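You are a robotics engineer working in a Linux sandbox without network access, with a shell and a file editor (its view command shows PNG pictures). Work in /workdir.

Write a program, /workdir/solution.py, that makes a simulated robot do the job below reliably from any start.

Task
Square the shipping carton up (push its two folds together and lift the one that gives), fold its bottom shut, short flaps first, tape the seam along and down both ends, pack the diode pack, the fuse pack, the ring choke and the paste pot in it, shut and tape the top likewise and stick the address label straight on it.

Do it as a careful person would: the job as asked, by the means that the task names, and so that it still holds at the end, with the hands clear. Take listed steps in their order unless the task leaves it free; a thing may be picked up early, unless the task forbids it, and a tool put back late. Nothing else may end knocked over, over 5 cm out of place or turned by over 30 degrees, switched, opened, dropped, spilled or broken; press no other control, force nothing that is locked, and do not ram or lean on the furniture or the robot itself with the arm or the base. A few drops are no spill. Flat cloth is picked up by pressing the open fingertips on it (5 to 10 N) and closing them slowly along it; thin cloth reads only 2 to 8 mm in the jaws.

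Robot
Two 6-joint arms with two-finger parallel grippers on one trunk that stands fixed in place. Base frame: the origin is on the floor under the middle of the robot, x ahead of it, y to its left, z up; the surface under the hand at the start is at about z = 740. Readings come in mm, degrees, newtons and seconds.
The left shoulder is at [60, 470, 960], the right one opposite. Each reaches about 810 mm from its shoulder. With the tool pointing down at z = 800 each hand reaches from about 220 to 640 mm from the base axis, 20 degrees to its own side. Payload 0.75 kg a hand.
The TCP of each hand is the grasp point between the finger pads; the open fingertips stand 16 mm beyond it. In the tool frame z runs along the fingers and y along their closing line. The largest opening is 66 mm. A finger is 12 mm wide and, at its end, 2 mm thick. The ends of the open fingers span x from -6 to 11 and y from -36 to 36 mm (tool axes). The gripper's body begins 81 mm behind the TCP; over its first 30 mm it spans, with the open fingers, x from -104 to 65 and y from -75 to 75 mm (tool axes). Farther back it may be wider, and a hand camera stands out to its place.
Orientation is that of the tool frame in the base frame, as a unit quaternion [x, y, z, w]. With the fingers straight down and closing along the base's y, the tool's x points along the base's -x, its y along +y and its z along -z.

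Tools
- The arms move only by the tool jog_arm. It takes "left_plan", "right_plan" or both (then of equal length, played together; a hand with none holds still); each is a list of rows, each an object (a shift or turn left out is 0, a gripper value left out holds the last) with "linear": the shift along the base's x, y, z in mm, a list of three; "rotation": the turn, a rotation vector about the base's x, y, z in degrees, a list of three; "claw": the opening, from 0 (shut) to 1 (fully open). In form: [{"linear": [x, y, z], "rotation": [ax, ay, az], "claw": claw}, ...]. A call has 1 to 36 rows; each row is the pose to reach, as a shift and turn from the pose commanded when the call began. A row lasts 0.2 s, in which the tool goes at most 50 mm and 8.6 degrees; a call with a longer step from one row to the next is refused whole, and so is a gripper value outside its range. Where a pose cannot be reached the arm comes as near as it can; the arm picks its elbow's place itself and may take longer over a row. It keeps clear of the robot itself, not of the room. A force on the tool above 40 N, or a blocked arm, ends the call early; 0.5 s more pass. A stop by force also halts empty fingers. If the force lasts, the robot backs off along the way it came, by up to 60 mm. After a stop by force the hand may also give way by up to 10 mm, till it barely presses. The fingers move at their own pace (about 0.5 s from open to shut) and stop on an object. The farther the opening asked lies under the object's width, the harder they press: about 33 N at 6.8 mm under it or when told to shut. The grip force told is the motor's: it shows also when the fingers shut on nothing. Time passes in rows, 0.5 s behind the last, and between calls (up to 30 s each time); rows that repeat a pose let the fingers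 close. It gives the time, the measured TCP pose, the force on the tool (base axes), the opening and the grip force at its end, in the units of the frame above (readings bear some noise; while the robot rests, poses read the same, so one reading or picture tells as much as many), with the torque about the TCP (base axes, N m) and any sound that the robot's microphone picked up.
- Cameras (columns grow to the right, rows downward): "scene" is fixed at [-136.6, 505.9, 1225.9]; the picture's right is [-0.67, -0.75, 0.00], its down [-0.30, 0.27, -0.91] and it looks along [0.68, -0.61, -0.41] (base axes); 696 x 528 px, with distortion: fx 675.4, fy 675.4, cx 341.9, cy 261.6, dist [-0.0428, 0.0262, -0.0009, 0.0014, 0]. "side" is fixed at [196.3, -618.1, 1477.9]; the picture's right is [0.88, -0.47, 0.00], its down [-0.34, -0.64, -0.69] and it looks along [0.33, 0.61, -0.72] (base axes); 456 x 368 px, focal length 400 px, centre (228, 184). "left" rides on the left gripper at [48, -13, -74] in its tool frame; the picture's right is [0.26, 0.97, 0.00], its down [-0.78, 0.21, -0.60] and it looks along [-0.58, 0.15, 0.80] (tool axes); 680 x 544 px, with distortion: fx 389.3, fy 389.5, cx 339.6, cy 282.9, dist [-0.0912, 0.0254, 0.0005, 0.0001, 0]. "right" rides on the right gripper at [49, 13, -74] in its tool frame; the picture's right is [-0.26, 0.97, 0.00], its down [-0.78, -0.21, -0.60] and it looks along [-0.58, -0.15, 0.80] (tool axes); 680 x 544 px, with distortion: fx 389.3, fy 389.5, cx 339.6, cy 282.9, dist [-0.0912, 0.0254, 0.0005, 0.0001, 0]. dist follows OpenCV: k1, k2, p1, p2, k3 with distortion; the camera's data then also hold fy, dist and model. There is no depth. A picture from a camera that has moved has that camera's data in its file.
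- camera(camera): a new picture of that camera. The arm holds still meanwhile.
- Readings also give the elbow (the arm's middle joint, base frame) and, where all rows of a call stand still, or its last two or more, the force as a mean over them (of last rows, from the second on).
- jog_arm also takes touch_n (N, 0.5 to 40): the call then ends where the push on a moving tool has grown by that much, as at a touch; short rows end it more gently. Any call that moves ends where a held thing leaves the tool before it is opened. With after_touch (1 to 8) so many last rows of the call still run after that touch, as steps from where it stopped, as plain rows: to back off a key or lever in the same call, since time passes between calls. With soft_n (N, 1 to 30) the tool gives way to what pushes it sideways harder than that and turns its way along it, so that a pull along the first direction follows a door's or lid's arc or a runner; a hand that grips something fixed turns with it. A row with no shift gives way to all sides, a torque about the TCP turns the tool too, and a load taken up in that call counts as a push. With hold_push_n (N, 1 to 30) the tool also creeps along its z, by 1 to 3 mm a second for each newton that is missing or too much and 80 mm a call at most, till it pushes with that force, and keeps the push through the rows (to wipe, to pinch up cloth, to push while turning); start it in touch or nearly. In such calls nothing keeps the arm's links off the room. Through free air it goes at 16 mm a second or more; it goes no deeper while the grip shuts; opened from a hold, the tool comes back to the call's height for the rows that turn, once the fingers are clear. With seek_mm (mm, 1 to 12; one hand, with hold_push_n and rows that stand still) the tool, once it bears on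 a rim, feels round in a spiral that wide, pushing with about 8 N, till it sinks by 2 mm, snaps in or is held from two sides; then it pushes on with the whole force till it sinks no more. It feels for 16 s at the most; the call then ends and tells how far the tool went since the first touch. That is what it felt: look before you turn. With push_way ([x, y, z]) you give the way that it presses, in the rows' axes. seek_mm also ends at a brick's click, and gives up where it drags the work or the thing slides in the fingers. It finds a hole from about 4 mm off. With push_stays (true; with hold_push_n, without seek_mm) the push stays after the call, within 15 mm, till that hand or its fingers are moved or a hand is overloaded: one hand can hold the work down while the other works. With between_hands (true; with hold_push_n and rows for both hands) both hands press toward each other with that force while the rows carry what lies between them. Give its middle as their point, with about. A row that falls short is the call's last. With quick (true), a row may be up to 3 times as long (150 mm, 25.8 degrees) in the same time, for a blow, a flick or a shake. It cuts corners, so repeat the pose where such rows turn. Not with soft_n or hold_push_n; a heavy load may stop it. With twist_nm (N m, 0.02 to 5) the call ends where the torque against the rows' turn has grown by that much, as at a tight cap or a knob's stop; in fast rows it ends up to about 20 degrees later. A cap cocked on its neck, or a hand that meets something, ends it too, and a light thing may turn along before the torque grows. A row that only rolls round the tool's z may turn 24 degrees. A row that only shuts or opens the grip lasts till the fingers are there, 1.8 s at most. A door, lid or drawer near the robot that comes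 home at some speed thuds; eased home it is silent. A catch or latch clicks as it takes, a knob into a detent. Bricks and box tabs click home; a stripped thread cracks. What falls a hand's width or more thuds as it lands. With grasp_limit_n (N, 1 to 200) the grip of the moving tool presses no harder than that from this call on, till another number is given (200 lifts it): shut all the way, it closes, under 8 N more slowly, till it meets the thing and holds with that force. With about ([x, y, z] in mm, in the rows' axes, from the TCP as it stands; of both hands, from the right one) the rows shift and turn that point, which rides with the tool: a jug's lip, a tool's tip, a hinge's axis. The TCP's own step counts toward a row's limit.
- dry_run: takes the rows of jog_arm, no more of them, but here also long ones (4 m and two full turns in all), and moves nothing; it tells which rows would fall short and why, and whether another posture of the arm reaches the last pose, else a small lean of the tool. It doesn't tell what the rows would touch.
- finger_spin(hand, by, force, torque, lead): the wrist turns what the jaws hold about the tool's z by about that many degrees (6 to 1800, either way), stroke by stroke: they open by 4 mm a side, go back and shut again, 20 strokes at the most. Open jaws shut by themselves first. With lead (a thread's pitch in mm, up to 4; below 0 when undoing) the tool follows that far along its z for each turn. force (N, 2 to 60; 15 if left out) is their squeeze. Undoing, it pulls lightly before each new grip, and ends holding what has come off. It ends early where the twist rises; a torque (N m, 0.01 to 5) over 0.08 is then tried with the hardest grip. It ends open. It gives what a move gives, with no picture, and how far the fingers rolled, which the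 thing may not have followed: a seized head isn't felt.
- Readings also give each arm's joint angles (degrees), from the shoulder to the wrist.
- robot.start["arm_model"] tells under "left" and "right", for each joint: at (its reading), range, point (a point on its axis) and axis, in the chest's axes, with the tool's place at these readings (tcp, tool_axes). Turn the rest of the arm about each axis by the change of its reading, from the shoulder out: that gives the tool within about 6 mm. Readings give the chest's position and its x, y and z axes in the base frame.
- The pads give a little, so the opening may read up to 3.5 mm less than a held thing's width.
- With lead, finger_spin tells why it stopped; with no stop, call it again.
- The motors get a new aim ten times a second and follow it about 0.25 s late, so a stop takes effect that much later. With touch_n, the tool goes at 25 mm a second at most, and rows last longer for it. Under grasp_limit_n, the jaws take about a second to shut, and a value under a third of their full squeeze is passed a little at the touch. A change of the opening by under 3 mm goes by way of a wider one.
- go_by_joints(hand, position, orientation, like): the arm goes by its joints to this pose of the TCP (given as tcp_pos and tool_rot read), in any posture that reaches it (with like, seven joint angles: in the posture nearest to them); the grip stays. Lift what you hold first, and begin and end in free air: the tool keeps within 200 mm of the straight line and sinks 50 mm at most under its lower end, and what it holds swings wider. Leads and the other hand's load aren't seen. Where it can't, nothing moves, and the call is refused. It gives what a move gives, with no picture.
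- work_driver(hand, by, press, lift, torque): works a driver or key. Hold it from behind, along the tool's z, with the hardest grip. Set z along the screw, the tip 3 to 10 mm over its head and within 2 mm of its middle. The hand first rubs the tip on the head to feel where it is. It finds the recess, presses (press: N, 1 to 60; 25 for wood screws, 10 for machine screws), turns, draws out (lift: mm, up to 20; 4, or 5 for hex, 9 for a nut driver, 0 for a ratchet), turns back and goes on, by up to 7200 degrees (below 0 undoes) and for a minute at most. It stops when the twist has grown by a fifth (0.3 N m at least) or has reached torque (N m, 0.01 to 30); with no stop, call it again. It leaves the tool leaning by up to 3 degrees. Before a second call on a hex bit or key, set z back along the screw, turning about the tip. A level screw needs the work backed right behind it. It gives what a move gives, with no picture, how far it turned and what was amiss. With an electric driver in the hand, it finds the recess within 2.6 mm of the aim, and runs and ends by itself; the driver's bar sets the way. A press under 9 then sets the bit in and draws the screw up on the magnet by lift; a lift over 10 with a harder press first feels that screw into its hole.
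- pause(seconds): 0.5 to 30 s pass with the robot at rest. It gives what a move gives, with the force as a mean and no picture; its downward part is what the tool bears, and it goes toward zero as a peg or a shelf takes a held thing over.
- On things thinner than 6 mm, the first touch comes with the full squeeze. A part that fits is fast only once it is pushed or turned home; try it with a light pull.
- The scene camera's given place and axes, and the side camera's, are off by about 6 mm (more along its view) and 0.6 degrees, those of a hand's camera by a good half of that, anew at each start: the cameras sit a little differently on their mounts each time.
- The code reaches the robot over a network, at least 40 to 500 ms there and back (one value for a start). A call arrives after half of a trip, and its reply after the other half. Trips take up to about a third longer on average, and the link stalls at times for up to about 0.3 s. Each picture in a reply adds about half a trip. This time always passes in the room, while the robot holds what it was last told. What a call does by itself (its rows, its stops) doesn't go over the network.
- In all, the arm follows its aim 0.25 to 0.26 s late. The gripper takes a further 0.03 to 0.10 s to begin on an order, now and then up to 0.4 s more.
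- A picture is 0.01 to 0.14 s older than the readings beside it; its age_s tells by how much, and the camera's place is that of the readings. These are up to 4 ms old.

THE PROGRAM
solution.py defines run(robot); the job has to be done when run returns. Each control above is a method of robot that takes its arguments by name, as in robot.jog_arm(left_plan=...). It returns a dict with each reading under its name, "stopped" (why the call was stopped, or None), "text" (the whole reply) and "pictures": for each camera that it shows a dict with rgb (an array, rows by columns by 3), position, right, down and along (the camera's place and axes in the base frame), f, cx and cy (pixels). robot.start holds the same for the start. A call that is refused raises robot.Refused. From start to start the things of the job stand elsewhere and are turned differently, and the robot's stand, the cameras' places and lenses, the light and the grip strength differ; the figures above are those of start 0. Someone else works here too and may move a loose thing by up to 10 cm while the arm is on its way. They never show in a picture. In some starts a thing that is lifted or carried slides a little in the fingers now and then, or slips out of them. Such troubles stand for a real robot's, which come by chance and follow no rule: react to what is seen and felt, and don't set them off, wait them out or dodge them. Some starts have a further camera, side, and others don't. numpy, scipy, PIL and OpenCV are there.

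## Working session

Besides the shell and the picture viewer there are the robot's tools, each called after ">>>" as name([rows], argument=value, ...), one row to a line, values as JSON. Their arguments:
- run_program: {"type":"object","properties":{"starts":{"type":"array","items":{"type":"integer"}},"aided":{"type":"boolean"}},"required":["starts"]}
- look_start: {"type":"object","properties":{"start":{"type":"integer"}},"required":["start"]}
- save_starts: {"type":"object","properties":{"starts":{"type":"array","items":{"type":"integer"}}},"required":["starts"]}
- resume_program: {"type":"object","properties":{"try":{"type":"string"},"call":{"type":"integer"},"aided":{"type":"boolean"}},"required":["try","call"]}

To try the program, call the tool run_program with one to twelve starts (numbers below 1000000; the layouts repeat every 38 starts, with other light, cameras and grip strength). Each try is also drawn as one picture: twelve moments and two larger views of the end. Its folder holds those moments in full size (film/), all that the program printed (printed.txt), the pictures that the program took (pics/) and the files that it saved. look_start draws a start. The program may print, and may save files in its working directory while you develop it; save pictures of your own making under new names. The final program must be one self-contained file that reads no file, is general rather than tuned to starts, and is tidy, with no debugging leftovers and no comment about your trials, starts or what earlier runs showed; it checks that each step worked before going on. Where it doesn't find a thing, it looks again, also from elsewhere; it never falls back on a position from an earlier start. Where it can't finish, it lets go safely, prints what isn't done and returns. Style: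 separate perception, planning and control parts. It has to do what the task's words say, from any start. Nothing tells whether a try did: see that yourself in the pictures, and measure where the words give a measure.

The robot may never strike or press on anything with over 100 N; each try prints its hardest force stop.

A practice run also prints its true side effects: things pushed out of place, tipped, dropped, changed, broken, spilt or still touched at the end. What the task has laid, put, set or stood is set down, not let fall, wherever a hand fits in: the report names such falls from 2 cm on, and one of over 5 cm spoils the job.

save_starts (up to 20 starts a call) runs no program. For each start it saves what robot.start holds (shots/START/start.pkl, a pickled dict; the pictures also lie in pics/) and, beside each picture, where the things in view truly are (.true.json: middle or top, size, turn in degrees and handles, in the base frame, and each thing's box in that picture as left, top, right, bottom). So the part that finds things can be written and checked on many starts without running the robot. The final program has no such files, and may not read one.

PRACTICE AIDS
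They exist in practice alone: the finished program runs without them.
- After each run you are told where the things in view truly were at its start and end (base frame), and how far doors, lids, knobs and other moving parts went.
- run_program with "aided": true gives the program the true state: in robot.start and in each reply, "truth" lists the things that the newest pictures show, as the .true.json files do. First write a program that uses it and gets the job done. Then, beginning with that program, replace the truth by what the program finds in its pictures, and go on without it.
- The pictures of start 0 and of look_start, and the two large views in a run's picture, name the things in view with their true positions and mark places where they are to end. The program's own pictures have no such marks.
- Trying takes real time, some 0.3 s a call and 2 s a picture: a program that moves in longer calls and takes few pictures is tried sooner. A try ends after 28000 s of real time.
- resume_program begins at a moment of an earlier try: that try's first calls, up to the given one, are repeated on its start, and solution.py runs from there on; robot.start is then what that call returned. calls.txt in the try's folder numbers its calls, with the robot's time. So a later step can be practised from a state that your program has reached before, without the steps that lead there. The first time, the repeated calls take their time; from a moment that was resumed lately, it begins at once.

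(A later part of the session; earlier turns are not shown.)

```bash
cd /workdir; cat prog/a_geometry.py prog/b_models.py
```

```text
"""Squares a flat carton, tapes its bottom, packs four goods, tapes the top and labels it.

The parts, in order: geometry and kinematics, models of the things, perception, planning,
control, and the job itself. Lengths are in mm, angles in degrees, forces in newtons.
"""
import functools
import itertools
from dataclasses import dataclass, field, replace

import cv2
import numpy as np
from scipy.sparse import coo_matrix
from scipy.sparse.csgraph import connected_components
from scipy.spatial.transform import Rotation


class Trouble(Exception):
    """A step did not go as it should."""


# ======================================================================================
# Geometry and kinematics
# ======================================================================================

X, Y, Z = np.eye(3)
WORLD = np.eye(4)


def sin(angle):
    return np.sin(np.radians(angle))


def cos(angle):
    return np.cos(np.radians(angle))


def atan2(y, x):
    return np.degrees(np.arctan2(y, x))


def wrap(angle, period=360):
    """The angle brought into the period around zero."""
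    return (angle + period / 2) % period - period / 2


def unit(vector):
    return np.asarray(vector, float) / np.linalg.norm(vector)


def heading(azimuth):
    return np.array([cos(azimuth), sin(azimuth), 0.0])


def turn(axis, angle):
    """Rotation matrix, or stack of them, about the axis 0, 1 or 2."""
    angle = np.asarray(angle, float)
    i, j = (axis + 1) % 3, (axis + 2) % 3
    matrix = np.zeros(angle.shape + (3, 3))
    matrix[..., axis, axis] = 1
    matrix[..., i, i] = matrix[..., j, j] = cos(angle)
    matrix[..., j, i] = sin(angle)
    matrix[..., i, j] = -matrix[..., j, i]
    return matrix


def rot_x(angle):
    return turn(0, angle)


def rot_y(angle):
    return turn(1, angle)


def rot_z(angle):
    return turn(2, angle)


def from_rotvec(vector):
    return cv2.Rodrigues(np.radians(np.asarray(vector, float)))[0]


def to_rotvec(matrix):
    return Rotation.from_matrix(matrix).as_rotvec(degrees=True)


def axes_from(z, x):
    """Rotation with the given z axis and with its x axis as near to x as can be."""
    z = unit(z)
    x = unit(x - np.dot(x, z) * z)
    return np.column_stack([x, np.cross(z, x), z])


def leaning(azimuth, lean, roll):
    """Tool axes: fingers down, the wrist leaning toward the azimuth; at roll 0 the camera is below."""
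    return rot_z(azimuth) @ rot_y(lean) @ np.diag([1.0, -1.0, -1.0]) @ rot_z(roll)


def pose(rotation=None, position=(0, 0, 0)):
    matrix = np.eye(4)
    if rotation is not None:
        matrix[:3, :3] = rotation
    matrix[:3, 3] = position
    return matrix


def flat_pose(x, y, z, yaw):
    return pose(rot_z(yaw), (x, y, z))


def yaw_of(frame):
    return atan2(frame[1, 0], frame[0, 0])


def inverse(frame):
    return pose(frame[:3, :3].T, -frame[:3, :3].T @ frame[:3, 3])


def apply(frame, points):
    return np.asarray(points, float) @ frame[:3, :3].T + frame[:3, 3]


def shifted(frame, shift):
    return pose(frame[:3, :3], frame[:3, 3] + shift)


def backed(tool, length):
    """The tool's pose drawn back along its fingers."""
    return shifted(tool, -length * tool[:3, 2])


def blend(start, end, share):
    rotation = from_rotvec(share * to_rotvec(end[:3, :3] @ start[:3, :3].T)) @ start[:3, :3]
    return pose(rotation, start[:3, 3] + share * (end[:3, 3] - start[:3, 3]))


def apart(a, b):
    """Distance and angle between two poses."""
    cosine = (np.trace(a[:3, :3].T @ b[:3, :3]) - 1) / 2
    return np.linalg.norm(a[:3, 3] - b[:3, 3]), np.degrees(np.arccos(np.clip(cosine, -1, 1)))


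HANDS = ('left', 'right')
OTHER = {'left': 'right', 'right': 'left'}
SIDE = {'left': -1, 'right': 1}
SHOULDER = {'left': np.array([60.0, 470, 960]), 'right': np.array([60.0, -470, 960])}
UPPER_ARM = np.array([59.55, 0, 300])
FOREARM, WRIST_TO_TCP, FULL_GAP = 300.0, 199.75, 66.0
JOINT_LOW = np.array([-175, -104, 2, -175, 0, -175.0])    # the wrist is kept on one side of its singularity
JOINT_HIGH = np.array([175, 70, 178, 175, 126, 175.0])
FINGERTIP = np.array([3, 0, 16.0])


def links(hand, joints):
    """Rotations behind each joint, the elbow and the wrist, for one posture or a stack of them."""
    joints = np.asarray(joints, float)
    rotations, rotation = [], np.eye(3)
    for k, axis in enumerate((2, 1, 1, 2, 1, 2)):
        rotation = rotation @ turn(axis, joints[..., k] * (SIDE[hand] if axis == 2 else 1))
        rotations.append(rotation)
    elbow = SHOULDER[hand] + rotations[1] @ UPPER_ARM
    return rotations, elbow, elbow + FOREARM * rotations[2][..., 2]


def forward(hand, joints):
    rotations, _, wrist = links(hand, joints)
    return pose(rotations[5], wrist + WRIST_TO_TCP * rotations[5][:, 2])


def joint_axes(hand, joints):
    """A point on each joint's axis, the axes' directions, and the TCP."""
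    r, elbow, wrist = links(hand, joints)
    side = SIDE[hand]
    points = np.array([SHOULDER[hand], SHOULDER[hand], elbow, wrist, wrist, wrist])
    axes = np.array([side * r[0][:, 2], r[1][:, 1], r[2][:, 1], side * r[3][:, 2], r[4][:, 1], side * r[5][:, 2]])
    return points, axes, wrist + WRIST_TO_TCP * r[5][:, 2]


def jacobian(hand, joints):
    """The TCP's motion, in metres and radians, for a radian of each joint."""
    points, axes, tcp = joint_axes(hand, joints)
    return np.vstack([np.cross(axes, tcp - points).T / 1000, axes.T])


def postures(hand, tools):
    """Joint angles for a stack of tool poses; rows of NaN where a pose is out of reach."""
    tools = np.asarray(tools, float)
    wrist = tools[..., :3, 3] - WRIST_TO_TCP * tools[..., :3, 2] - SHOULDER[hand]
    upper, crook = np.linalg.norm(UPPER_ARM), atan2(UPPER_ARM[0], UPPER_ARM[2])
    cosine = ((wrist ** 2).sum(-1) - upper ** 2 - FOREARM ** 2) / (2 * upper * FOREARM)
    bend = np.degrees(np.arccos(np.where(np.abs(cosine) <= 1, cosine, np.nan)))
    swing = atan2(wrist[..., 1], wrist[..., 0])
    pitch = (atan2(np.hypot(wrist[..., 0], wrist[..., 1]), wrist[..., 2])
             - atan2(FOREARM * sin(bend), upper + FOREARM * cos(bend)))
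    m = np.swapaxes(rot_z(swing) @ rot_y(pitch + bend), -1, -2) @ tools[..., :3, :3]
    side = SIDE[hand]
    return np.stack([side * swing, pitch - crook, bend + crook, side * atan2(m[..., 1, 2], m[..., 0, 2]),
                     np.degrees(np.arccos(np.clip(m[..., 2, 2], -1, 1))),
                     side * atan2(m[..., 2, 1], -m[..., 2, 0])], -1)


def with_tip_at(rotation, point, tip=FINGERTIP):
    """Tool pose that puts a point of the fingers on a point in the room."""
    return pose(rotation, point - rotation @ np.asarray(tip, float))


def touching(rotation, point, normal, gap=0.0):
    """Tool pose whose foremost fingertip corner lies in the face through point with that normal."""
    local = rotation.T @ normal
    lead = 5 * abs(local[0]) + (gap / 2 + 2) * abs(local[1])
    return with_tip_at(rotation, point + lead * normal)
from a_geometry import *


# ======================================================================================
# Models of the robot and the things. A block is a frame and its three half sizes.
# ======================================================================================

CORNERS = np.array(list(itertools.product((-1, 1), repeat=3)), float)
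MOUNT = {'left': pose(axes_from((-0.5763, 0.1522, 0.803), np.array((0.2565, 0.9666, 0))), (48.4, -12.8, -73.9)),
         'right': pose(axes_from((-0.5763, -0.1522, 0.803), np.array((-0.2565, 0.9666, 0))), (48.4, 12.8, -73.9))}
NO_BALLS = np.zeros((0, 4))


def block(frame, low, high):
    low, high = np.asarray(low, float), np.asarray(high, float)
    return frame @ pose(None, (low + high) / 2), np.abs(high - low) / 2


def corners(solid):
    return apply(solid[0], CORNERS * solid[1])


def balls_in(low, high, radius):
    """Rows of x, y, z and radius that fill a box."""
    axes = [np.linspace(a + radius, b - radius, int(np.ceil((b - a - 2 * radius) / (1.25 * radius))) + 1)
            if b - a > 2 * radius else [(a + b) / 2] for a, b in zip(low, high)]
    centres = np.stack(np.meshgrid(*axes), -1).reshape(-1, 3)
    return np.column_stack([centres, np.full(len(centres), radius)])


def moved_balls(frame, balls):
    return np.column_stack([apply(frame, balls[:, :3]), balls[:, 3]])


@functools.cache
def finger_balls(gap):
    slices = ((13, -3, 9, 4), (6, -4, 10, 6), (-2, -6, 11, 9), (-12, -9, 14, 13), (-25, -14, 18, 18),
              (-42, -18, 22, 22), (-64, -25, 29, 27))
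    return np.vstack([balls_in((low, side * (gap + thick) / 2, z), (high, side * (gap + thick) / 2, z), max(thick / 2, 3))
                      for z, low, high, thick in slices for side in (-1, 1)])


@functools.cache
def body_balls(hand):
    camera = 13 * SIDE[hand]
    return np.vstack([balls_in((-24, -78, -97), (24, 78, -97), 17), balls_in((-5, 0, -215), (-5, 0, -100), 36),
                      balls_in((33, camera - 21, -86), (66, camera + 21, -86), 16),
                      balls_in((25, camera, -105), (55, camera, -105), 14),
                      balls_in((-108, -27, -117), (-35, 27, -117), 22)])


def arm_balls(hand, joints, tool_balls):
    """Centres and radii of the tool's balls, then of the forearm's, for a posture or a stack of them."""
    rotations, elbow, wrist = links(hand, joints)
    tcp = wrist + WRIST_TO_TCP * rotations[5][..., 2]
    share = np.linspace(0, 1, 8)[:, None]
    forearm = elbow[..., None, :] * (1 - share) + wrist[..., None, :] * share
    tool = tcp[..., None, :] + tool_balls[:, :3] @ np.swapaxes(rotations[5], -1, -2)
    return np.concatenate([tool, forearm], -2), np.append(tool_balls[:, 3], (62, 55, 45, 40, 40, 40, 38, 40))


LENGTH, WIDTH, HEIGHT, FLAP, BOARD = 200.0, 140.0, 91.0, 70.0, 3.5
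SHORT_HINGE, LONG_HINGE = 42.0, 45.5
OUTER = np.array([LENGTH + 2 * BOARD, WIDTH + 2 * BOARD, HEIGHT + 2 * BOARD]) / 2
UPRIGHT, SHUT, FLAT = (0, 0, 0, 0), (90, 90, 90, 90), 2.0
LYING = pose(rot_x(90), (0, 0, OUTER[1]))


@dataclass(frozen=True)
class Carton:
    """The frame lies in the middle of the squared carton, x along the seam, z toward the flaps in work.

    skew is the angle between the walls. up and down hold the flaps' angles from straight out,
    for the walls at +x, -x, +y and -y.
    """
    frame: np.ndarray
    skew: float = 90.0
    up: tuple = UPRIGHT
    down: tuple = UPRIGHT

    def walls(self):
        """For each wall: a frame on its inner face with x outward, its half length and its hinges' height."""
        slant = WIDTH * heading(self.skew)
        base = np.array([0, -WIDTH / 2, 0])
        places = ((base + X * LENGTH / 2 + slant / 2, self.skew - 90), (base - X * LENGTH / 2 + slant / 2, self.skew + 90),
                  (base + slant, 90), (base, -90))
        return [(self.frame @ flat_pose(*middle, yaw), half, hinge) for (middle, yaw), half, hinge in
                zip(places, (WIDTH / 2, WIDTH / 2, LENGTH / 2, LENGTH / 2), (SHORT_HINGE,) * 2 + (LONG_HINGE,) * 2)]

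    def blocks(self):
        solids = []
        for (wall, half, hinge), up, down in zip(self.walls(), self.up, self.down):
            solids.append(block(wall, (0, -half, -hinge), (BOARD, half, hinge)))
            for end, angle in ((1, up), (-1, down)):
                flap = wall @ pose(rot_y(-end * angle), (0, 0, end * hinge))
                solids.append(block(flap, (0, 1.5 - half, 0), (BOARD, half - 1.5, end * FLAP)))
        return solids

    def flap(self, index, angle):
        """A frame on the hinge of an up flap at that angle: x out of its outer face, z toward its edge."""
        wall, _, hinge = self.walls()[index]
        return wall @ pose(rot_y(-angle), (0, 0, hinge))

    def at(self, frame):
        return replace(self, frame=frame)

    def on(self, table):
        """The same carton, raised or lowered to rest on the table."""
        return self.at(shifted(self.frame, Z * (table - min(corners(solid)[:, 2].min() for solid in self.blocks()))))

    def footing(self):
        """For a carton that lies on its wall: a frame under that wall's middle, x toward the right fold, z up."""
        return self.frame @ inverse(LYING)


def flat_carton(middle):
    return Carton(middle @ pose(None, (-WIDTH / 2, 0, 0)) @ LYING, FLAT)


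# The tape gun's frame lies in its roller: x from the handle to the nose, z along the roller.
GUN_HALF = 29.0
GUN_WEIGHT, GUN_MIDDLE = 5.0, np.array([-110, 45, 0.0])
GUN_BLOCKS = (((-162, 4, -29), (-52, 114, 29)), ((-296, 20, -29), (-160, 44, 20)), ((-60, -14, -29), (14, 40, 35)))
GUN_BALLS = np.vstack([balls_in((-296, 21, -14), (-160, 43, 14), 13), balls_in((-60, -12, -29), (12, 12, 40), 12),
                       balls_in((-50, 12, -29), (-8, 30, 29), 9),
                       [(-107 + 36 * cos(a), 59 + 36 * sin(a), z, 20) for a in range(0, 360, 30) for z in (-9, 9)]])
ROLLER = 12.5

FEEDER_SIZE = np.array([118, 120, 75.0])
LABEL_SIZE = np.array([114, 76.0])
TRAY_SIZE = np.array([210, 170, 12.0])
TRAY_FLOOR = 5.0
GOODS = {'diode pack': np.array([80, 45, 28.0]), 'fuse pack': np.array([60, 40, 30.0]),
         'ring choke': np.array([46, 46, 22.0]), 'paste pot': np.array([46, 46, 30.0])}
ROUND = ('ring choke', 'paste pot')


def standing(frame, size):
    """The block of a thing whose frame lies in the middle of its foot."""
    return block(frame, size * (-0.5, -0.5, 0), size * (0.5, 0.5, 1))


@dataclass
class Scene:
    """What is known of the room. Until a part of it is seen, a generous block stands for it."""
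    table: float = 741.0
    edge: np.ndarray = field(default_factory=lambda: flat_pose(280, -475, 741, 0))
    card: list = field(default_factory=lambda: [block(WORLD, (630, -600, 740), (900, 500, 1020))])
    carton: Carton = None
    gun: np.ndarray = None
    feeder: np.ndarray = None
    label: np.ndarray = None
    tray: np.ndarray = None
    goods: dict = field(default_factory=dict)

    def solids(self):
        found = {'table': [block(self.edge, (0, -600, -100), (900, 1500, 0))], 'card': self.card,
                 'stand': [block(WORLD, (-300, -700, 600), (170, 700, 835))]
                 + [block(pose(None, place), (-55, -55, -130), (55, 55, 25)) for place in SHOULDER.values()]}
        if self.carton is not None:
            found['carton'] = self.carton.blocks()
        if self.gun is not None:
            found['gun'] = [block(self.gun, *extent) for extent in GUN_BLOCKS]
        if self.feeder is not None:
            found['feeder'] = [standing(self.feeder, FEEDER_SIZE)]
        if self.label is not None:
            found['label'] = [standing(self.label, np.append(LABEL_SIZE, 2))]
        if self.tray is not None:
            found['tray'] = [standing(self.tray, TRAY_SIZE)]
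        found.update({name: [standing(frame, GOODS[name])] for name, frame in self.goods.items()})
        if self.feeder is None or self.carton is None:
            found['unseen'] = [block(WORLD, (240, -800, 740), (900, 500, self.table + 90))]
        return found

    def only(self, *names):
        return [solid for name in names for solid in self.solids()[name]]

    def blocks(self, *spared):
        return [solid for name, solids in self.solids().items() if name not in spared for solid in solids]
```

```bash
cd /workdir; cat prog/c_perception.py
```

```text
from b_models import *


# ======================================================================================
# Perception: the hand cameras' pictures, their calibration, and models fitted to colours
# ======================================================================================

FOCAL, CENTRE, PICTURE = 365.0, np.array([340.0, 283.0]), (680, 544)


class View:
    """A hand camera's picture, freed of distortion, with the pixels that the arms may hide."""

    def __init__(self, hand, picture, readings, frame, arms):
        self.hand, self.readings, self.frame = hand, readings, frame
        lens = np.array([[picture['f'], 0, picture['cx']], [0, picture.get('fy', picture['f']), picture['cy']], [0, 0, 1]])
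        ideal = np.array([[FOCAL, 0, CENTRE[0]], [0, FOCAL, CENTRE[1]], [0, 0, 1]])
        maps = cv2.initUndistortRectifyMap(lens, np.array(picture.get('dist', np.zeros(5)), float), None, ideal, PICTURE, cv2.CV_32FC1)
        self.rgb = cv2.remap(picture['rgb'], *maps, cv2.INTER_LINEAR, borderMode=cv2.BORDER_REPLICATE)
        hidden = 1 - cv2.remap(np.ones(picture['rgb'].shape[:2], np.uint8), *maps, cv2.INTER_NEAREST)
        local = apply(inverse(frame), arms[:, :3])
        for centre, radius in zip(local, arms[:, 3]):
            if centre[2] > radius + 25 and np.abs(centre[:2]).max() < 2 * centre[2]:
                pixel = CENTRE + FOCAL * centre[:2] / centre[2]
                size = FOCAL * (radius + 6) * np.linalg.norm(centre) / centre[2] ** 2
                cv2.circle(hidden, tuple(pixel.astype(int)), int(size), 2, -1)
        dark = cv2.dilate((cv2.blur(self.rgb, (3, 3)).max(-1) < 75).astype(np.uint8), np.ones((5, 5), np.uint8))
        self.seen = (hidden == 0) | ((hidden == 2) & (dark == 0))
        red, green, blue = cv2.split(np.log(cv2.GaussianBlur(self.rgb, (0, 0), 0.7).astype(np.float32) + 4))
        self.tints, self.light = np.dstack([red - green, blue - green]), green

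    def balance(self, table_tint):
        """From here on colours and brightness are told against the bench mat's."""
        self.tints -= table_tint
        mat = self.seen & (self.like((0, 0), 0.08) > 0.5)
        self.light -= np.percentile(self.light[mat], 60) if mat.sum() > 2000 else 5.0
        return self

    def like(self, tint, radius):
        """For each pixel, from 0 to 1, whether it has that tint."""
        distance = np.hypot(self.tints[..., 0] - tint[0], self.tints[..., 1] - tint[1])
        return np.clip(0.5 + 2 * (1 - distance / radius), 0, 1)

    def above(self, light):
        return np.clip(0.5 + (self.light - light) / 0.2, 0, 1)

    def project(self, points):
        local = (np.asarray(points, float) - self.frame[:3, 3]) @ self.frame[:3, :3]
        return CENTRE + FOCAL * local[..., :2] / np.maximum(local[..., 2:], 20)

    def rays(self, pixels):
        flat = (np.asarray(pixels, float) - CENTRE) / FOCAL
        rays = np.concatenate([flat, np.ones(flat.shape[:-1] + (1,))], -1) @ self.frame[:3, :3].T
        return rays / np.linalg.norm(rays, axis=-1, keepdims=True)


def find_tracks(views):
    """Spots that several pictures show. For each sighting: the spot's number, the view's, and the pixel."""
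    sift, matcher = cv2.SIFT_create(1200, contrastThreshold=0.025, enable_precise_upscale=True), cv2.BFMatcher()
    pixels, looks = [], []
    for view in views:
        mask = cv2.erode(view.seen.astype(np.uint8), np.ones((15, 15), np.uint8))
        spots, described = sift.detectAndCompute(cv2.cvtColor(view.rgb, cv2.COLOR_RGB2GRAY), mask)
        pixels.append(np.array([spot.pt for spot in spots]).reshape(-1, 2))
        looks.append(np.sqrt(described / described.sum(1, keepdims=True)) if len(spots) > 10 else None)
    starts = np.cumsum([0] + [len(found) for found in pixels])
    pairs = []
    for a, b in itertools.combinations([k for k, look in enumerate(looks) if look is not None], 2):
        matches = np.array([(best.queryIdx, best.trainIdx) for best, second in matcher.knnMatch(looks[a], looks[b], 2)
                            if best.distance < 0.78 * second.distance], int).reshape(-1, 2)
        normal = np.cross(views[a].rays(pixels[a][matches[:, 0]]), unit(views[b].frame[:3, 3] - views[a].frame[:3, 3]))
        matches = matches[np.abs((normal * views[b].rays(pixels[b][matches[:, 1]])).sum(1)) < sin(14)]
        if len(matches) >= 12:
            _, agree = cv2.findEssentialMat(pixels[a][matches[:, 0]], pixels[b][matches[:, 1]], FOCAL, tuple(CENTRE),
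                                            cv2.USAC_ACCURATE, 0.999, 1.2)
            if agree is not None and agree.sum() >= 11:
                pairs.append(matches[agree[:, 0] > 0] + starts[[a, b]])
    if not pairs:
        raise Trouble('the pictures share no features')
    pairs = np.vstack(pairs)
    _, spot = connected_components(coo_matrix((np.ones(len(pairs)), pairs.T), (starts[-1],) * 2), directed=False)
    owner = np.repeat(np.arange(len(views)), np.diff(starts))
    single = np.unique(np.column_stack([spot, owner]), axis=0, return_index=True)[1]
    kept = single[np.bincount(spot[single])[spot[single]] >= 3]
    return np.unique(spot[kept], return_inverse=True)[1], owner[kept], np.vstack(pixels)[kept]


def calibrate(views):
    """Adjusts each arm's joint offsets and camera mount until all the pictures agree.

    Returns offsets and mount by hand, the spots that were found, and the error left in the angles.
    """
    spot, owner, pixels = find_tracks(views)
    count = spot.max() + 1
    prior = np.tile((0.5, 0.5, 0.5, 3, 3, 3, 0.35, 0.35, 0.35, 2.5, 2.5, 2.5), 2) ** -2.0
    values = np.zeros((2, 12))

    def summed(terms):
        total = np.zeros((count,) + terms.shape[1:])
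        np.add.at(total, spot, terms)
        return total

    def result():
        return {hand: (row[:6].copy(), MOUNT[hand] @ pose(from_rotvec(row[6:9]), row[9:])) for hand, row in zip(HANDS, values)}

    rays = np.array([views[k].rays(pixel) for k, pixel in zip(owner, pixels)])
    across = np.eye(3) - rays[:, :, None] * rays[:, None, :]
    origins = np.array([view.frame[:3, 3] for view in views])[owner] + 400 * rays
    across += 0.002 * np.eye(3)
    points = np.linalg.solve(summed(across), summed(across @ origins[..., None]))[..., 0]
    for width in (40, 25, 16, 10, 6, 4, 3, 2, 1.5, 1, 1, 0.8, 0.8, 0.8):
        errors, by_point, by_value = np.zeros((len(spot), 2)), np.zeros((len(spot), 2, 3)), np.zeros((len(spot), 2, 24))
        for k, view in enumerate(views):
            offsets, mount = result()[view.hand]
            view.frame = forward(view.hand, view.readings + offsets) @ mount
            mine, rotation = owner == k, view.frame[:3, :3]
            seen = points[spot[mine]]
            errors[mine] = pixels[mine] - view.project(seen)
            local = apply(inverse(view.frame), seen)
            depth = np.maximum(local[:, 2], 50)[:, None, None]
            by_point[mine] = FOCAL / depth * (rotation.T[:2] - local[:, :2, None] / depth * rotation[:, 2])
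            pivots, axes, _ = joint_axes(view.hand, view.readings + offsets)
            pivots, axes = np.vstack([pivots] + [view.frame[:3, 3]] * 3), np.vstack([axes, rotation.T])
            motion = np.concatenate([np.radians(np.cross(axes, seen[:, None] - pivots)),
                                     np.broadcast_to(rotation.T, (len(seen), 3, 3))], 1)
            first = 12 * HANDS.index(view.hand)
            by_value[mine, :, first:first + 12] = -by_point[mine] @ motion.transpose(0, 2, 1)
        misses = np.linalg.norm(errors, axis=1)
        weights = (1 / (width * (1 + (misses / width) ** 2)) ** 2)[:, None, None]
        point_rows, value_rows = (np.swapaxes(by * weights, 1, 2) for by in (by_point, by_value))
        loose = np.linalg.inv(summed(point_rows @ by_point) + 1e-6 * np.eye(3))
        coupling, pull = summed(value_rows @ by_point), summed(point_rows @ errors[..., None])
        normal = (value_rows @ by_value).sum(0) - (coupling @ loose @ coupling.transpose(0, 2, 1)).sum(0) + np.diag(prior)
        step = np.linalg.solve(normal, (value_rows @ errors[..., None]).sum(0)[:, 0]
                               - (coupling @ loose @ pull).sum(0)[:, 0] - prior * values.ravel())
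        values += step.reshape(2, 12)
        points += (loose @ (pull - coupling.transpose(0, 2, 1) @ step[:, None]))[..., 0].clip(-60, 60)
    doubt = np.sqrt(np.diag(np.linalg.inv(normal))).reshape(2, 12)[:, :6].max()
    return result(), points[summed(1.0 * (misses < 1.2)) >= 3], doubt if np.mean(misses < 1.2) > 0.6 else np.inf


def table_tint(views):
    tints = np.vstack([view.tints[view.seen & (view.light > 4)][::11] for view in views])
    greenness = -tints[:, 0] - 0.3 * tints[:, 1]
    return np.median(tints[(greenness > np.percentile(greenness, 92) - 0.08)], axis=0)


def find_card(spots, table):
    """A block for the leaning instruction card, from the spots that lie in its plane."""
    spots = spots[(spots[:, 2] > table + 25) & (np.abs(spots[:, 0] - 760) < 200)]
    rng = np.random.default_rng(0)
    trials = [(a, unit(np.cross(b - a, c - a) + 1e-9)) for a, b, c in rng.choice(spots, (300, 3))]
    members = [np.abs((spots - point) @ normal) < 3 for point, normal in trials if 0.3 < abs(normal[2]) < 0.7]
    printed = spots[max(members, key=np.sum)]
    normal = np.linalg.svd(printed - printed.mean(0), full_matrices=False)[2][2]
    frame = pose(axes_from(normal * np.sign(normal[2]), Z), printed.mean(0))
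    across = np.percentile(apply(inverse(frame), printed)[:, 1], (0.5, 99.5))
    foot = (table - frame[2, 3]) / frame[2, 0]
    spare = max((420 - np.ptp(across)) / 2, 0) + 15
    return [block(frame, (foot - 20, across[0] - spare, -40), (foot + 305, across[1] + spare, 0))]


# Each colour function tells for each pixel whether it speaks for the thing (1) or against it (-1).
BOARD_TINT, TAPE_TINT, RED_TINT, GREY_TINT = (0.39, -0.27), (0.62, -0.74), (1.2, -0.03), (0.16, 0.1)


def board_colour(view):
    unsure = np.maximum(view.like(TAPE_TINT, 0.35), view.like(RED_TINT, 0.5))
    return np.minimum(2 * view.like(BOARD_TINT, 0.23) - 1 + unsure, 1) * view.above(-1.6)


def red_colour(view):
    return 2 * view.like(RED_TINT, 0.6) * view.above(-2.2) - 1


def paper(view):
    return view.like((0.2, 0.05), 0.13) * view.above(0.12)


def label_colour(view):
    return 2 * cv2.morphologyEx(paper(view), cv2.MORPH_CLOSE, np.ones((7, 7), np.uint8)) - 1


def dark_colour(view):
    return view.like(GREY_TINT, 0.11) * (1 - view.above(-0.3)) - view.like((0, 0), 0.09)


def bench_colour(view):
    unsure = np.maximum.reduce([view.like(BOARD_TINT, 0.15), view.like(TAPE_TINT, 0.35), view.like(RED_TINT, 0.6)])
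    return 2 * view.like((0, 0), 0.1) * view.above(-1) - 1 + unsure


def tape_colour(view):
    return 2 * view.like(TAPE_TINT, 0.3) - 1


def pack_colour(tint):
    def colour(view):
        own = view.like(tint, 0.62) * view.above(-2.2)
        close = cv2.dilate(cv2.erode(own, np.ones((3, 3), np.uint8)), np.ones((45, 45), np.uint8))
        printed = np.maximum(own, paper(view) * close)
        return 2 * cv2.morphologyEx(printed, cv2.MORPH_CLOSE, np.ones((7, 7), np.uint8)) - 1
    return colour


def choke_colour(view):
    wire = view.like((0.62, -1.15), 0.55) * view.above(-2)
    return 2 * cv2.morphologyEx(wire, cv2.MORPH_CLOSE, np.ones((7, 7), np.uint8)) - 1


def pot_colour(view):
    return 2 * view.like(GREY_TINT, 0.1) * view.above(-0.55) - 1


def disc(centre, radius, heights):
    return np.array([(centre[0] + radius * cos(a), centre[1] + radius * sin(a), z) for a in range(0, 360, 20) for z in heights])


def brick(low, high):
    return corners(block(WORLD, low, high))


@dataclass
class Looks:
    """How a rigid thing shows: its colour, convex parts in its frame, and the height of its outline."""
    colour: object
    parts: list
    height: float
    period: int = 360


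def pack_looks(name, tint):
    return Looks(pack_colour(tint), [corners(standing(WORLD, GOODS[name]))], GOODS[name][2] * 0.7, 180)


LOOKS = {'diode pack': pack_looks('diode pack', (-0.6, 0.75)), 'fuse pack': pack_looks('fuse pack', (1.15, -0.85)),
         'ring choke': Looks(choke_colour, [np.vstack([disc((0, 0), 23, (6, 16)), disc((0, 0), 18, (0, 22))])], 14, 10),
         'paste pot': Looks(pot_colour, [disc((0, 0), 23, (8, 30))], 25, 10),
         'label': Looks(label_colour, [corners(standing(WORLD, np.append(LABEL_SIZE, 0.3)))], 0, 180),
         'tray': Looks(dark_colour, [corners(standing(WORLD, TRAY_SIZE))], 8, 180),
         'gun': Looks(red_colour, [disc((-107, 59), 36.7, (23.5,)), brick((-296, 22, -14), (-167, 42, 13))], 15),
         'flat carton': Looks(board_colour, [corners(solid) for solid in flat_carton(WORLD).blocks()], 6, 180)}


def cover(view, parts):
    """A window of the picture and the mask, in it, of the convex parts."""
    outlines = [view.project(part) for part in parts]
    spread = np.vstack(outlines)
    low = np.clip(spread.min(0) - 12, 0, np.subtract(PICTURE, 1)).astype(int)
    high = np.clip(spread.max(0) + 12, low + 1, PICTURE).astype(int)
    mask = np.zeros((high - low)[::-1], np.uint8)
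    for outline in outlines:
        cv2.fillConvexPoly(mask, cv2.convexHull(((outline - low) * 8).astype(np.int32)), 1, cv2.LINE_8, 3)
    return np.s_[low[1]:high[1], low[0]:high[0]], mask


def fit(views, colour, shape, steps, rounds=6):
    """The values, sought from zero on, at which the parts shape(values) cover the colour best.

    Also returns how well they do: the agreement just inside and outside the outline, from -1 to 1.
    """
    maps = [(colour(view) * view.seen).astype(np.float32) for view in views]

    def score(values):
        parts = shape(values)
        covers = [cover(view, parts) for view in views]
        return sum(cv2.mean(votes[window], mask)[0] * cv2.countNonZero(mask) for votes, (window, mask) in zip(maps, covers))

    values, steps = np.zeros(len(steps)), np.array(steps, float)
    best = score(values)
    for _ in range(rounds):
        for _ in range(8):
            start = values
            for step in np.diag(steps)[steps > 0]:
                for trial in (values + step, values - step):
                    if (found := score(trial)) > best:
                        values, best = trial, found
                        break
            if values is start:
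                break
            if (found := score(2 * values - start)) > best:
                values, best = 2 * values - start, found
        steps /= 2
    inside, outside = [], []
    for view, votes in zip(views, maps):
        window, mask = cover(view, shape(values))
        rim, seen = np.ones((11, 11), np.uint8), view.seen[window]
        inside.append(votes[window][seen & (mask > cv2.erode(mask, rim))])
        outside.append(votes[window][seen & (mask < cv2.dilate(mask, rim))])
    inside, outside = np.concatenate(inside), np.concatenate(outside)
    return values, (inside.mean() - outside.mean()) / 2 if min(len(inside), len(outside)) > 250 else -1.0


def nudged(frame, values):
    """The frame shifted along x and y, turned about the vertical, and raised."""
    return pose(rot_z(values[2]) @ frame[:3, :3], frame[:3, 3] + (values[0], values[1], values[3] if len(values) > 3 else 0))


def search(views, looks, near, reach, swing):
    """The likeliest place within reach and swing of the frame near, from a map as seen from above."""
    cell, size = 4.0, max(np.abs(np.vstack(looks.parts)[:, :2]).max() * 1.42, 30) + 16
    half, border = int(size / cell), int((reach + size) / cell) + 1
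    grid = np.arange(-border, border + 1) * cell
    plane = near[:3, 3] + np.dstack([*np.meshgrid(grid, grid), np.full((len(grid),) * 2, looks.height)])
    votes = counts = 0
    for view in views:
        pixels = view.project(plane).astype(np.float32)
        votes = votes + cv2.remap((looks.colour(view) * view.seen).astype(np.float32), pixels, None, cv2.INTER_LINEAR)
        counts = counts + cv2.remap(view.seen.astype(np.float32), pixels, None, cv2.INTER_LINEAR)
    above = (votes / (counts + 0.3)).astype(np.float32)
    found = []
    for turned in np.arange(-min(swing, looks.period / 2), min(swing, looks.period / 2 - 1) + 1, 10):
        mask = np.zeros((2 * half + 1,) * 2, np.uint8)
        for part in looks.parts:
            outline = (part @ (rot_z(turned) @ near[:3, :3]).T)[:, :2] / cell + half
            cv2.fillConvexPoly(mask, cv2.convexHull(outline.round().astype(np.int32)), 1)
        rim = cv2.dilate(mask, np.ones((7, 7), np.uint8)) - mask
        match = cv2.matchTemplate(above, (mask / mask.sum() - 0.7 * rim / rim.sum()).astype(np.float32), cv2.TM_CCORR)
        _, best, _, corner = cv2.minMaxLoc(match)
        found.append((best, *(np.array(corner) + half - border) * cell, turned))
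    return nudged(near, max(found)[1:])


def locate(views, name, near, reach=130, swing=180, rise=0):
    """The frame of a rigid thing and how well it fits; with rise its height is measured too."""
    looks = LOOKS[name]
    start = search(views, looks, near, reach, swing) if reach else near
    values, quality = fit(views, looks.colour, lambda v: [apply(nudged(start, v), part) for part in looks.parts],
                          (6, 6, 4 * (looks.period > 10), rise), 5)
    return nudged(start, values), quality


def locate_carton(views, carton, skew=False, flaps=()):
    """The carton as the views show it, and how well it fits; its skew and the named up flaps are measured too."""
    def changed(start, values):
        return replace(start, frame=nudged(start.frame, values[:3]), skew=float(np.clip(start.skew + values[3], 2, 135)),
                       up=tuple(np.clip(start.up + values[4:], -60, 92)))

    def fitted(start, steps, rounds):
        values, quality = fit(views, board_colour, lambda v: [corners(solid) for solid in changed(start, v).blocks()], steps, rounds)
        return changed(start, values), quality

    rough, _ = fitted(carton, (32, 32, 8, 0, 0, 0, 0, 0), 3)
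    return fitted(rough, (4, 4, 2, 8 * skew, *(16 * (k in flaps) for k in range(4))), 5)


def find_edge(views, table):
    """A frame on the bench's near edge, with x pointing inward."""
    ends = np.array([(280, -700, table), (280, -250, table)])

    def line(values):
        return ends + np.outer((values[0] + values[1], values[0] - values[1]), X)

    values, _ = fit(views, bench_colour, lambda v: [np.vstack([line(v), ends + 150 * X])], (16, 8))
    right, left = line(values)
    return flat_pose(*(right + left) / 2, atan2(right[0] - left[0], left[1] - right[1]))


def share_of(views, colour, points):
    """In what share of the points, as far as the views see them, the colour shows."""
    votes = []
    for view in views:
        pixels = view.project(points).round().astype(int)
        columns, rows = pixels[((pixels >= 0) & (pixels < PICTURE)).all(1)].T
        votes += list(colour(view)[rows, columns][view.seen[rows, columns]] > 0)
    return np.mean(votes) if len(votes) > len(points) / 4 else np.nan
```

```bash
cd /workdir; cat prog/d_planning.py prog/e_control.py prog/f_job.py
```

```text
from b_models import *


# ======================================================================================
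# Planning: clearances, free ways, and the choice among ways to hold the hand
# ======================================================================================

JOINT_WEIGHT = np.array([1.5, 1.5, 1.2, 0.5, 0.6, 0.3])
AMPLE = 20.0           # a margin beyond which one way is as safe as another
FREE_ELBOW, LOADED_ELBOW = 48.0, 62.0    # a straighter arm reads its own weight as an overload


def block_gaps(centres, radii, blocks):
    """For each posture the least distance between its balls and the blocks."""
    least = np.full(centres.shape[:-2], np.inf)
    if centres.size == 0:
        return least
    cloud = centres.reshape(-1, 3)
    low, high = cloud.min(0) - 120, cloud.max(0) + 120
    for frame, half in blocks:
        reach = np.abs(frame[:3, :3]) @ half
        if (frame[:3, 3] - reach < high).all() and (frame[:3, 3] + reach > low).all():
            beyond = np.abs((centres - frame[:3, 3]) @ frame[:3, :3]) - half
            outside = np.maximum(beyond, 0)
            distance = np.sqrt(np.einsum('...i,...i', outside, outside))
            least = np.minimum(least, (np.where(distance > 0, distance, -5) - radii).min(-1))
    return least


def ball_gaps(centres, radii, others, other_radii):
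    """For each posture the least distance between its balls and some other balls."""
    square = (centres ** 2).sum(-1)[..., None] + (others ** 2).sum(-1) - 2 * centres @ others.T
    return ((np.sqrt(np.maximum(square, 0)) - other_radii).min(-1) - radii).min(-1)


def joint_margin(joints, elbow=FREE_ELBOW):
    """How far each posture keeps from the joints' ends, the wrist's singularity and a straight elbow."""
    low = JOINT_LOW + (0, 0, elbow - 12, 0, 6, 0)
    return np.nan_to_num(np.minimum(joints - low, JOINT_HIGH - joints).min(-1) - 5, nan=-99)


@dataclass
class Reach:
    """What a hand has to keep clear of along a row of poses.

    The whole hand clears the blocks; only its body clears those of near, which holds a list of
    blocks for each pose; other holds the other arm's balls for each pose.
    """
    hand: str
    blocks: list
    near: list = None
    gap: float = 0
    load: np.ndarray = field(default_factory=lambda: NO_BALLS)
    elbow: float = FREE_ELBOW
    other: list = None

    def margins(self, ways):
        """The least margin, in mm or degrees, of each of several equally long rows of tool poses."""
        joints = postures(self.hand, np.array(ways))
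        margin = joint_margin(joints, self.elbow).min(-1)
        margin[np.nan_to_num(np.abs(np.diff(joints, axis=1))).max((1, 2), initial=0) > 150] = -99
        chosen = np.flatnonzero(margin > -10)
        front = np.vstack([finger_balls(round(self.gap)), self.load])
        for step in range(joints.shape[1]):
            centres, radii = arm_balls(self.hand, joints[chosen, step], np.vstack([front, body_balls(self.hand)]))
            gaps = block_gaps(centres, radii, self.blocks)
            if self.near:
                gaps = np.minimum(gaps, block_gaps(centres[:, len(front):], radii[len(front):], self.near[step]))
            if self.other:
                gaps = np.minimum(gaps, ball_gaps(centres, radii, *self.other[step]))
            margin[chosen] = np.minimum(margin[chosen], gaps)
            chosen = chosen[margin[chosen] > -10]
        return margin

    def best(self, tool, samples, options):
        """Of the options, each a cost and a value, the one whose poses tool(value, *sample) leave most margin.

        Returns the margin less the cost, and the function tool with that value filled in.
        """
        costs, values = zip(*options)
        margins = self.margins([[tool(value, *sample) for sample in samples] for value in values])
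        scores = np.where(margins < 0, margins - 10, np.maximum(np.minimum(margins, AMPLE) - costs, margins / 10))
        pick = int(np.argmax(scores + margins / 100))
        return scores[pick], functools.partial(tool, values[pick])


def free_way(hand, start, goal, tool_balls, blocks, other, rng, berth=20.0):
    """Postures to pass through from start to goal; the berth shrinks only where an end lies closer."""
    def gaps(joints):
        centres, radii = arm_balls(hand, joints, tool_balls)
        return np.minimum(block_gaps(centres, radii, blocks), ball_gaps(centres, radii, *other))

    def span(difference):
        return np.linalg.norm(difference * JOINT_WEIGHT, axis=-1)

    ends = np.array([start, goal])
    end_gaps = gaps(ends)

    def clear(a, b):
        joints = np.linspace(a, b, int(span(b - a) / 2) + 2)[1:]
        needed = np.minimum(berth, (end_gaps - 1 + 1.5 * span(joints[:, None] - ends)).min(1))
        return gaps(joints) > needed

    def grow(tree, toward):
        """Extends the tree; tells whether it grew and whether it got there."""
        nearest = int(np.argmin(span(np.array([node for node, _ in tree]) - toward)))
        node = tree[nearest][0]
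        free = clear(node, toward)
        count = len(free) if free.all() else int(np.argmin(free)) - 1
        if count > 0:
            tree.append((node + (toward - node) * count / len(free), nearest))
        return count > 0, count == len(free)

    def to_root(tree):
        index, nodes = len(tree) - 1, []
        while index is not None:
            node, index = tree[index]
            nodes.append(node)
        return nodes

    def shortened(way):
        for _ in range(40):
            along = np.append(0, np.cumsum(span(np.diff(way, axis=0))))
            cut = np.sort(rng.uniform(-0.15, 1.15, 2).clip(0, 1)) * along[-1]
            a, b = np.array([np.interp(cut, along, joint) for joint in way.T]).T
            if ((along > cut[0]) & (along < cut[1])).any() and clear(a, b).all():
                way = np.vstack([way[along < cut[0]], a, b, way[along > cut[1]]])
        return way

    if clear(start, goal).all():
        return ends
    trees = ([(start, None)], [(goal, None)])
    low = np.maximum(ends.min(0) - (25, 55, 10, 50, 50, 50), JOINT_LOW + (10, 10, 50, 10, 16, 10))
    high = np.minimum(ends.max(0) + (25, 10, 45, 50, 50, 50), JOINT_HIGH - 10)
    for attempt in range(600):
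        first, second = trees[attempt % 2], trees[1 - attempt % 2]
        if grow(first, low + rng.random(6) * (high - low))[0] and grow(second, first[-1][0])[1]:
            return shortened(np.array(to_root(trees[0])[::-1] + to_root(trees[1])[1:]))
    raise Trouble(f'no free way for the {hand} arm')


def joint_rows(hand, way):
    """The way cut into postures that lie one row apart."""
    rows = []
    for a, b in zip(way, way[1:]):
        for count in itertools.count(max(int(np.abs(b - a).max() / 10), 1)):
            part = np.linspace(a, b, count + 1)
            tools = [forward(hand, joints) for joints in part]
            if (np.max([apart(p, q) for p, q in zip(tools, tools[1:])], axis=0) < (30, 6.5)).all():
                break
        rows += list(part[1:])
    return rows
from c_perception import *
from d_stages import *


# ======================================================================================
# Control: soft joints, so each aim is offset by sag, friction and the push that is wanted
# ======================================================================================

SAG = np.array([0, 0.13, 0.12, 0.7, 0.3, 0])        # degrees for each N m of the arm's own weight
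LAG = np.array([0.12, 0.7, 0.42, 0.15, 0.2, 0.1])   # degrees by which friction holds a joint back
GIVE = np.array([0.7, 0.13, 0.12, 0.7, 0.3, 6])     # degrees for each N m from outside
ROWS_A_CALL = 36


class Stopped(Trouble):
    """The robot ended a move early."""


def own_weight(hand, joints):
    """The torques that gravity puts on the joints."""
    points, axes, tcp = joint_axes(hand, joints)
    middles = ((points[1] + points[2]) / 2, (points[2] + points[3]) / 2, points[3] + 70 * unit(tcp - points[3]))
    torques = np.zeros(6)
    for middle, mass, carriers in zip(middles, (0.8, 0.9, 0.8), (2, 3, 6)):
        moments = np.cross(middle - points[:carriers], -9.81e-3 * mass * Z)
        torques[:carriers] += (axes[:carriers] * moments).sum(1)
    return torques


def wrench(force=(0, 0, 0), moment=(0, 0, 0)):
    return np.append(force, moment).astype(float)


class Arm:
    """One arm's calibration, readings and aim. Joint angles are true ones: readings plus offsets."""

    def __init__(self, hand, reply):
        self.hand = hand
        self.offsets, self.mount, self.tint = np.zeros(6), MOUNT[hand], None
        self.load = NO_BALLS
        self.read(reply)
        self.opening = self.gap
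        self.let_be()

    def read(self, reply):
        """Takes the readings in; the pose, which is told more finely, refines the joint angles."""
        hand = self.hand
        joints = np.delete(np.array(reply[hand + '_joint angles'], float), 2)
        tool = forward(hand, joints)
        rotation = Rotation.from_quat(reply[hand + '_tool_rot']).as_matrix() @ tool[:3, :3].T
        error = np.append((reply[hand + '_tcp_pos'] - tool[:3, 3]) / 1000, np.radians(to_rotvec(rotation)))
        motion = jacobian(hand, joints)
        weighted = motion.T * np.repeat((5.0, 0.35), 3) ** 2
        self.readings = joints + np.degrees(np.linalg.solve(weighted @ motion + np.eye(6), weighted @ error))
        self.gap = reply[hand + '_finger_gap']
        self.force, self.moment = np.array(reply[hand + '_ft_force']), np.array(reply[hand + '_moment'])

    @property
    def joints(self):
        return self.readings + self.offsets

    @property
    def tool(self):
        return forward(self.hand, self.joints)

    @property
    def goal(self):
        return forward(self.hand, self.target)

    @property
    def camera(self):
        return self.tool @ self.mount

    def tool_balls(self, gap=None):
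        return np.vstack([finger_balls(round(self.opening if gap is None else gap)), self.load, body_balls(self.hand)])

    def balls(self):
        return arm_balls(self.hand, self.target, self.tool_balls())

    def aim(self, joints, slack, push):
        """The pose to command so that the arm rests in this posture and pushes as wanted."""
        joints = joints - self.offsets
        return forward(self.hand, joints - SAG * own_weight(self.hand, joints) + LAG * slack
                       + GIVE * (jacobian(self.hand, joints).T @ push))

    def let_be(self):
        """Takes the place where the arm is as its aim, as the robot does after a stop."""
        self.target, self.slack, self.push = self.joints, np.zeros(6), wrench()
        self.command = self.aim(self.joints, self.slack, self.push)

    def observe(self, gain):
        """Corrects the idea of the commanded pose by where the free arm has come to rest."""
        self.command = blend(self.command, self.aim(self.joints, self.slack, self.push), gain)

    def recalibrate(self, offsets, mount, tint):
        self.target = self.target + offsets - self.offsets
        self.offsets, self.mount, self.tint = offsets, mount, tint


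class Rig:
    """Both arms and the cameras."""

    def __init__(self, robot, scene):
        self.robot, self.scene = robot, scene
        self.arms = {hand: Arm(hand, robot.start) for hand in HANDS}
        self.heard = ''
        self.rng = np.random.default_rng(0)

    def __getitem__(self, hand):
        return self.arms[hand]

    def take(self, reply):
        if 'left_tcp_pos' in reply:
            for arm in self.arms.values():
                arm.read(reply)
        self.heard += ''.join(line for line in reply['text'].splitlines() if line.startswith('heard'))
        return reply

    def play(self, rows, gaps=None, pushes=None):
        """Plays postures for one or both hands, while the pushes go over to the new ones."""
        gaps, pushes = gaps or {}, pushes or {}
        count = max(map(len, rows.values()))
        steps = {}
        for hand, way in rows.items():
            arm = self[hand]
            arm.opening = gaps.get(hand, arm.opening)
            last, slack, steps[hand] = arm.target, arm.slack, []
            wanted = np.append(pushes.get(hand, arm.push), np.zeros(3))[:6]
            for joints, push in zip(list(way) + [way[-1]] * (count - len(way)), np.linspace(arm.push, wanted, count + 1)[1:]):
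                slack, last = np.clip(slack + (joints - last) / 0.12, -1, 1), joints
                steps[hand].append((joints, slack, push, arm.aim(joints, slack, push)))
        for first in range(0, count, ROWS_A_CALL):
            plans = {}
            for hand in rows:
                arm, part = self[hand], steps[hand][first:first + ROWS_A_CALL]
                claw = {'claw': min(gaps[hand] / FULL_GAP, 1.0)} if hand in gaps else {}
                plans[hand + '_plan'] = [dict(linear=(aim[:3, 3] - arm.command[:3, 3]).tolist(), **claw,
                                              rotation=to_rotvec(aim[:3, :3] @ arm.command[:3, :3].T).tolist())
                                         for *_, aim in part]
            reply = self.take(self.robot.jog_arm(**plans))
            for hand in rows:
                arm = self[hand]
                arm.target, arm.slack, arm.push, arm.command = steps[hand][first:first + ROWS_A_CALL][-1]
            if reply['stopped'] or 'out of reach' in reply['text']:
                for hand in HANDS if reply['stopped'] else rows:
                    self[hand].let_be()
                raise Stopped(reply['stopped'] or 'out of reach')

    def move(self, step=20, turning=6, hold=0, gaps=None, pushes=None, **goals):
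        """Straight moves through a pose or a list of poses for each hand, in step with each other."""
        goals = {hand: way if isinstance(way, list) else [way] for hand, way in goals.items()}
        legs = max(map(len, goals.values()))
        goals = {hand: [self[hand].goal] + way + way[-1:] * (legs - len(way)) for hand, way in goals.items()}
        tools = {hand: [] for hand in goals}
        for leg in range(legs):
            spans = np.array([apart(way[leg], way[leg + 1]) for way in goals.values()]) / (step, turning)
            count = max(int(np.ceil(spans.max() - 0.01)), 1)
            for hand, way in goals.items():
                tools[hand] += [blend(way[leg], way[leg + 1], k / count) for k in range(1, count + 1)]
        rows = {hand: postures(hand, way + way[-1:] * hold) for hand, way in tools.items()}
        for hand, way in rows.items():
            if not np.abs(np.diff(np.vstack([self[hand].target, way]), axis=0)).max() < 90:
                raise Trouble(f'the {hand} arm cannot follow a straight way')
        self.play(rows, gaps, pushes)

    def stay(self, rows, gaps=None, pushes=None):
        """Changes openings or pushes on the spot."""
        self.play({hand: [self[hand].target] * rows for hand in {*(gaps or ()), *(pushes or ())}}, gaps, pushes)

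    def travel(self, hand, goal, gap=None, spared=(), hold=0):
        """Goes through free air to a pose or a posture."""
        arm = self[hand]
        goal = np.asarray(goal, float) if np.ndim(goal) == 1 else postures(hand, goal)
        if not np.isfinite(goal).all():
            raise Trouble(f'a pose is out of the {hand} arm\'s reach')
        balls = arm.tool_balls(None if gap is None else max(gap, arm.opening))
        way = free_way(hand, arm.target, goal, balls, self.scene.blocks(*spared), self[OTHER[hand]].balls(), self.rng)
        self.play({hand: joint_rows(hand, way) + [goal] * hold}, None if gap is None else {hand: gap})
        arm.observe(0.4)

    def settle(self, *hands, within=1.5, tries=3):
        """Brings free hands closer to their goals."""
        for _ in range(tries):
            rows = {}
            for hand in hands:
                arm = self[hand]
                distance, angle = apart(arm.tool, arm.goal)
                if distance > within or angle > 0.8:
                    arm.observe(1)
                    rows[hand], arm.target = [arm.target] * 2, arm.joints
            if not rows:
                return
            self.play(rows)

    def wait(self, seconds):
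        self.take(self.robot.pause(seconds=seconds))

    def picture(self, hand):
        picture = self.take(self.robot.camera(camera=hand))['pictures'][hand]
        balls = [np.column_stack(arm_balls(arm.hand, arm.joints, arm.tool_balls(arm.gap))) for arm in self.arms.values()]
        view = View(hand, picture, self[hand].readings, self[hand].camera, np.vstack(balls))
        return view if self[hand].tint is None else view.balance(self[hand].tint)
from e_control import *

LOOKS = {'left': ((50, 34, 76, -86, 25, -122), (51, 32, 71, -15, 49, 25), (66, 44, 76, -100, 72, -11), (56, 43, 68, -72, 40, 74),
                  (51, 16, 82, 14, 26, 121), (29, -32, 134, 48, 27, 21), (80, 1, 135, -90, 63, 12)),
         'right': ((64, 37, 84, -82, 68, -112), (47, 29, 73, -55, 62, -12), (58, 42, 69, -65, 51, 120), (35, 25, 72, 10, 63, 24),
                   (-6, 2, 111, 73, 48, 64), (44, -35, 154, -77, 22, 5), (65, -29, 144, -107, 35, -111))}
REST = {'left': (20, -20, 120, 0, 70, 20), 'right': (20, -20, 120, 0, 70, 20)}


class Job:
    def __init__(self, robot):
        self.scene = Scene()
        self.rig = Rig(robot, self.scene)

    def look_at(self, hand, point, azimuth, elevation, distance):
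        """Puts the hand's camera where it sees the point from about that side."""
        arm = self.rig[hand]

        def way(swing, rise, far, roll):
            ray = -(heading(azimuth + swing) * cos(elevation + rise) + Z * sin(elevation + rise))
            camera = axes_from(ray, np.cross(ray, heading(azimuth + swing) - Z)) @ rot_z(roll) @ rot_x(-12)
            return [pose(camera, point - ray * distance * far) @ inverse(arm.mount)]

        def cost(swing, rise, far, roll):
            return abs(swing) / 8 + abs(rise) / 4 + abs(far - 1) * 20 + abs(roll) / 40

        reach = Reach(hand, self.scene.blocks(), gap=FULL_GAP, other=[self.rig[OTHER[hand]].balls()])
        score, option = reach.best(way, itertools.product((-60, -30, 0, 30, 60), (-24, -12, 0, 12), (0.8, 1, 1.25), range(-150, 181, 30)), cost)
        print('look', hand, score, option)
        if score > -40:
            self.rig.travel(hand, way(*option)[0], FULL_GAP, hold=3)
            return self.rig.picture(hand)

    def collect(self):
        rig = self.rig
        rig.travel('right', REST['right'])
        for hand in HANDS:
            for posture in LOOKS[hand]:
                rig.travel(hand, posture, hold=3)
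                rig.picture(hand)
            rig.travel(hand, REST[hand], hold=3)
            rig.picture(hand)
        for name in rig.fixed:
            rig.picture(name)
        self.look_at('left', np.array([470, 190, 770]), 160, 70, 400)
        self.look_at('left', np.array([560, 200, 760]), 180, 65, 300)
        self.look_at('left', np.array([460, -60, 745]), 130, 60, 380)
        self.look_at('right', np.array([460, -180, 745]), -130, 65, 400)
        self.look_at('right', np.array([440, -480, 770]), -170, 75, 400)

    def stages(self):
        return [('collect', self.collect)]
```

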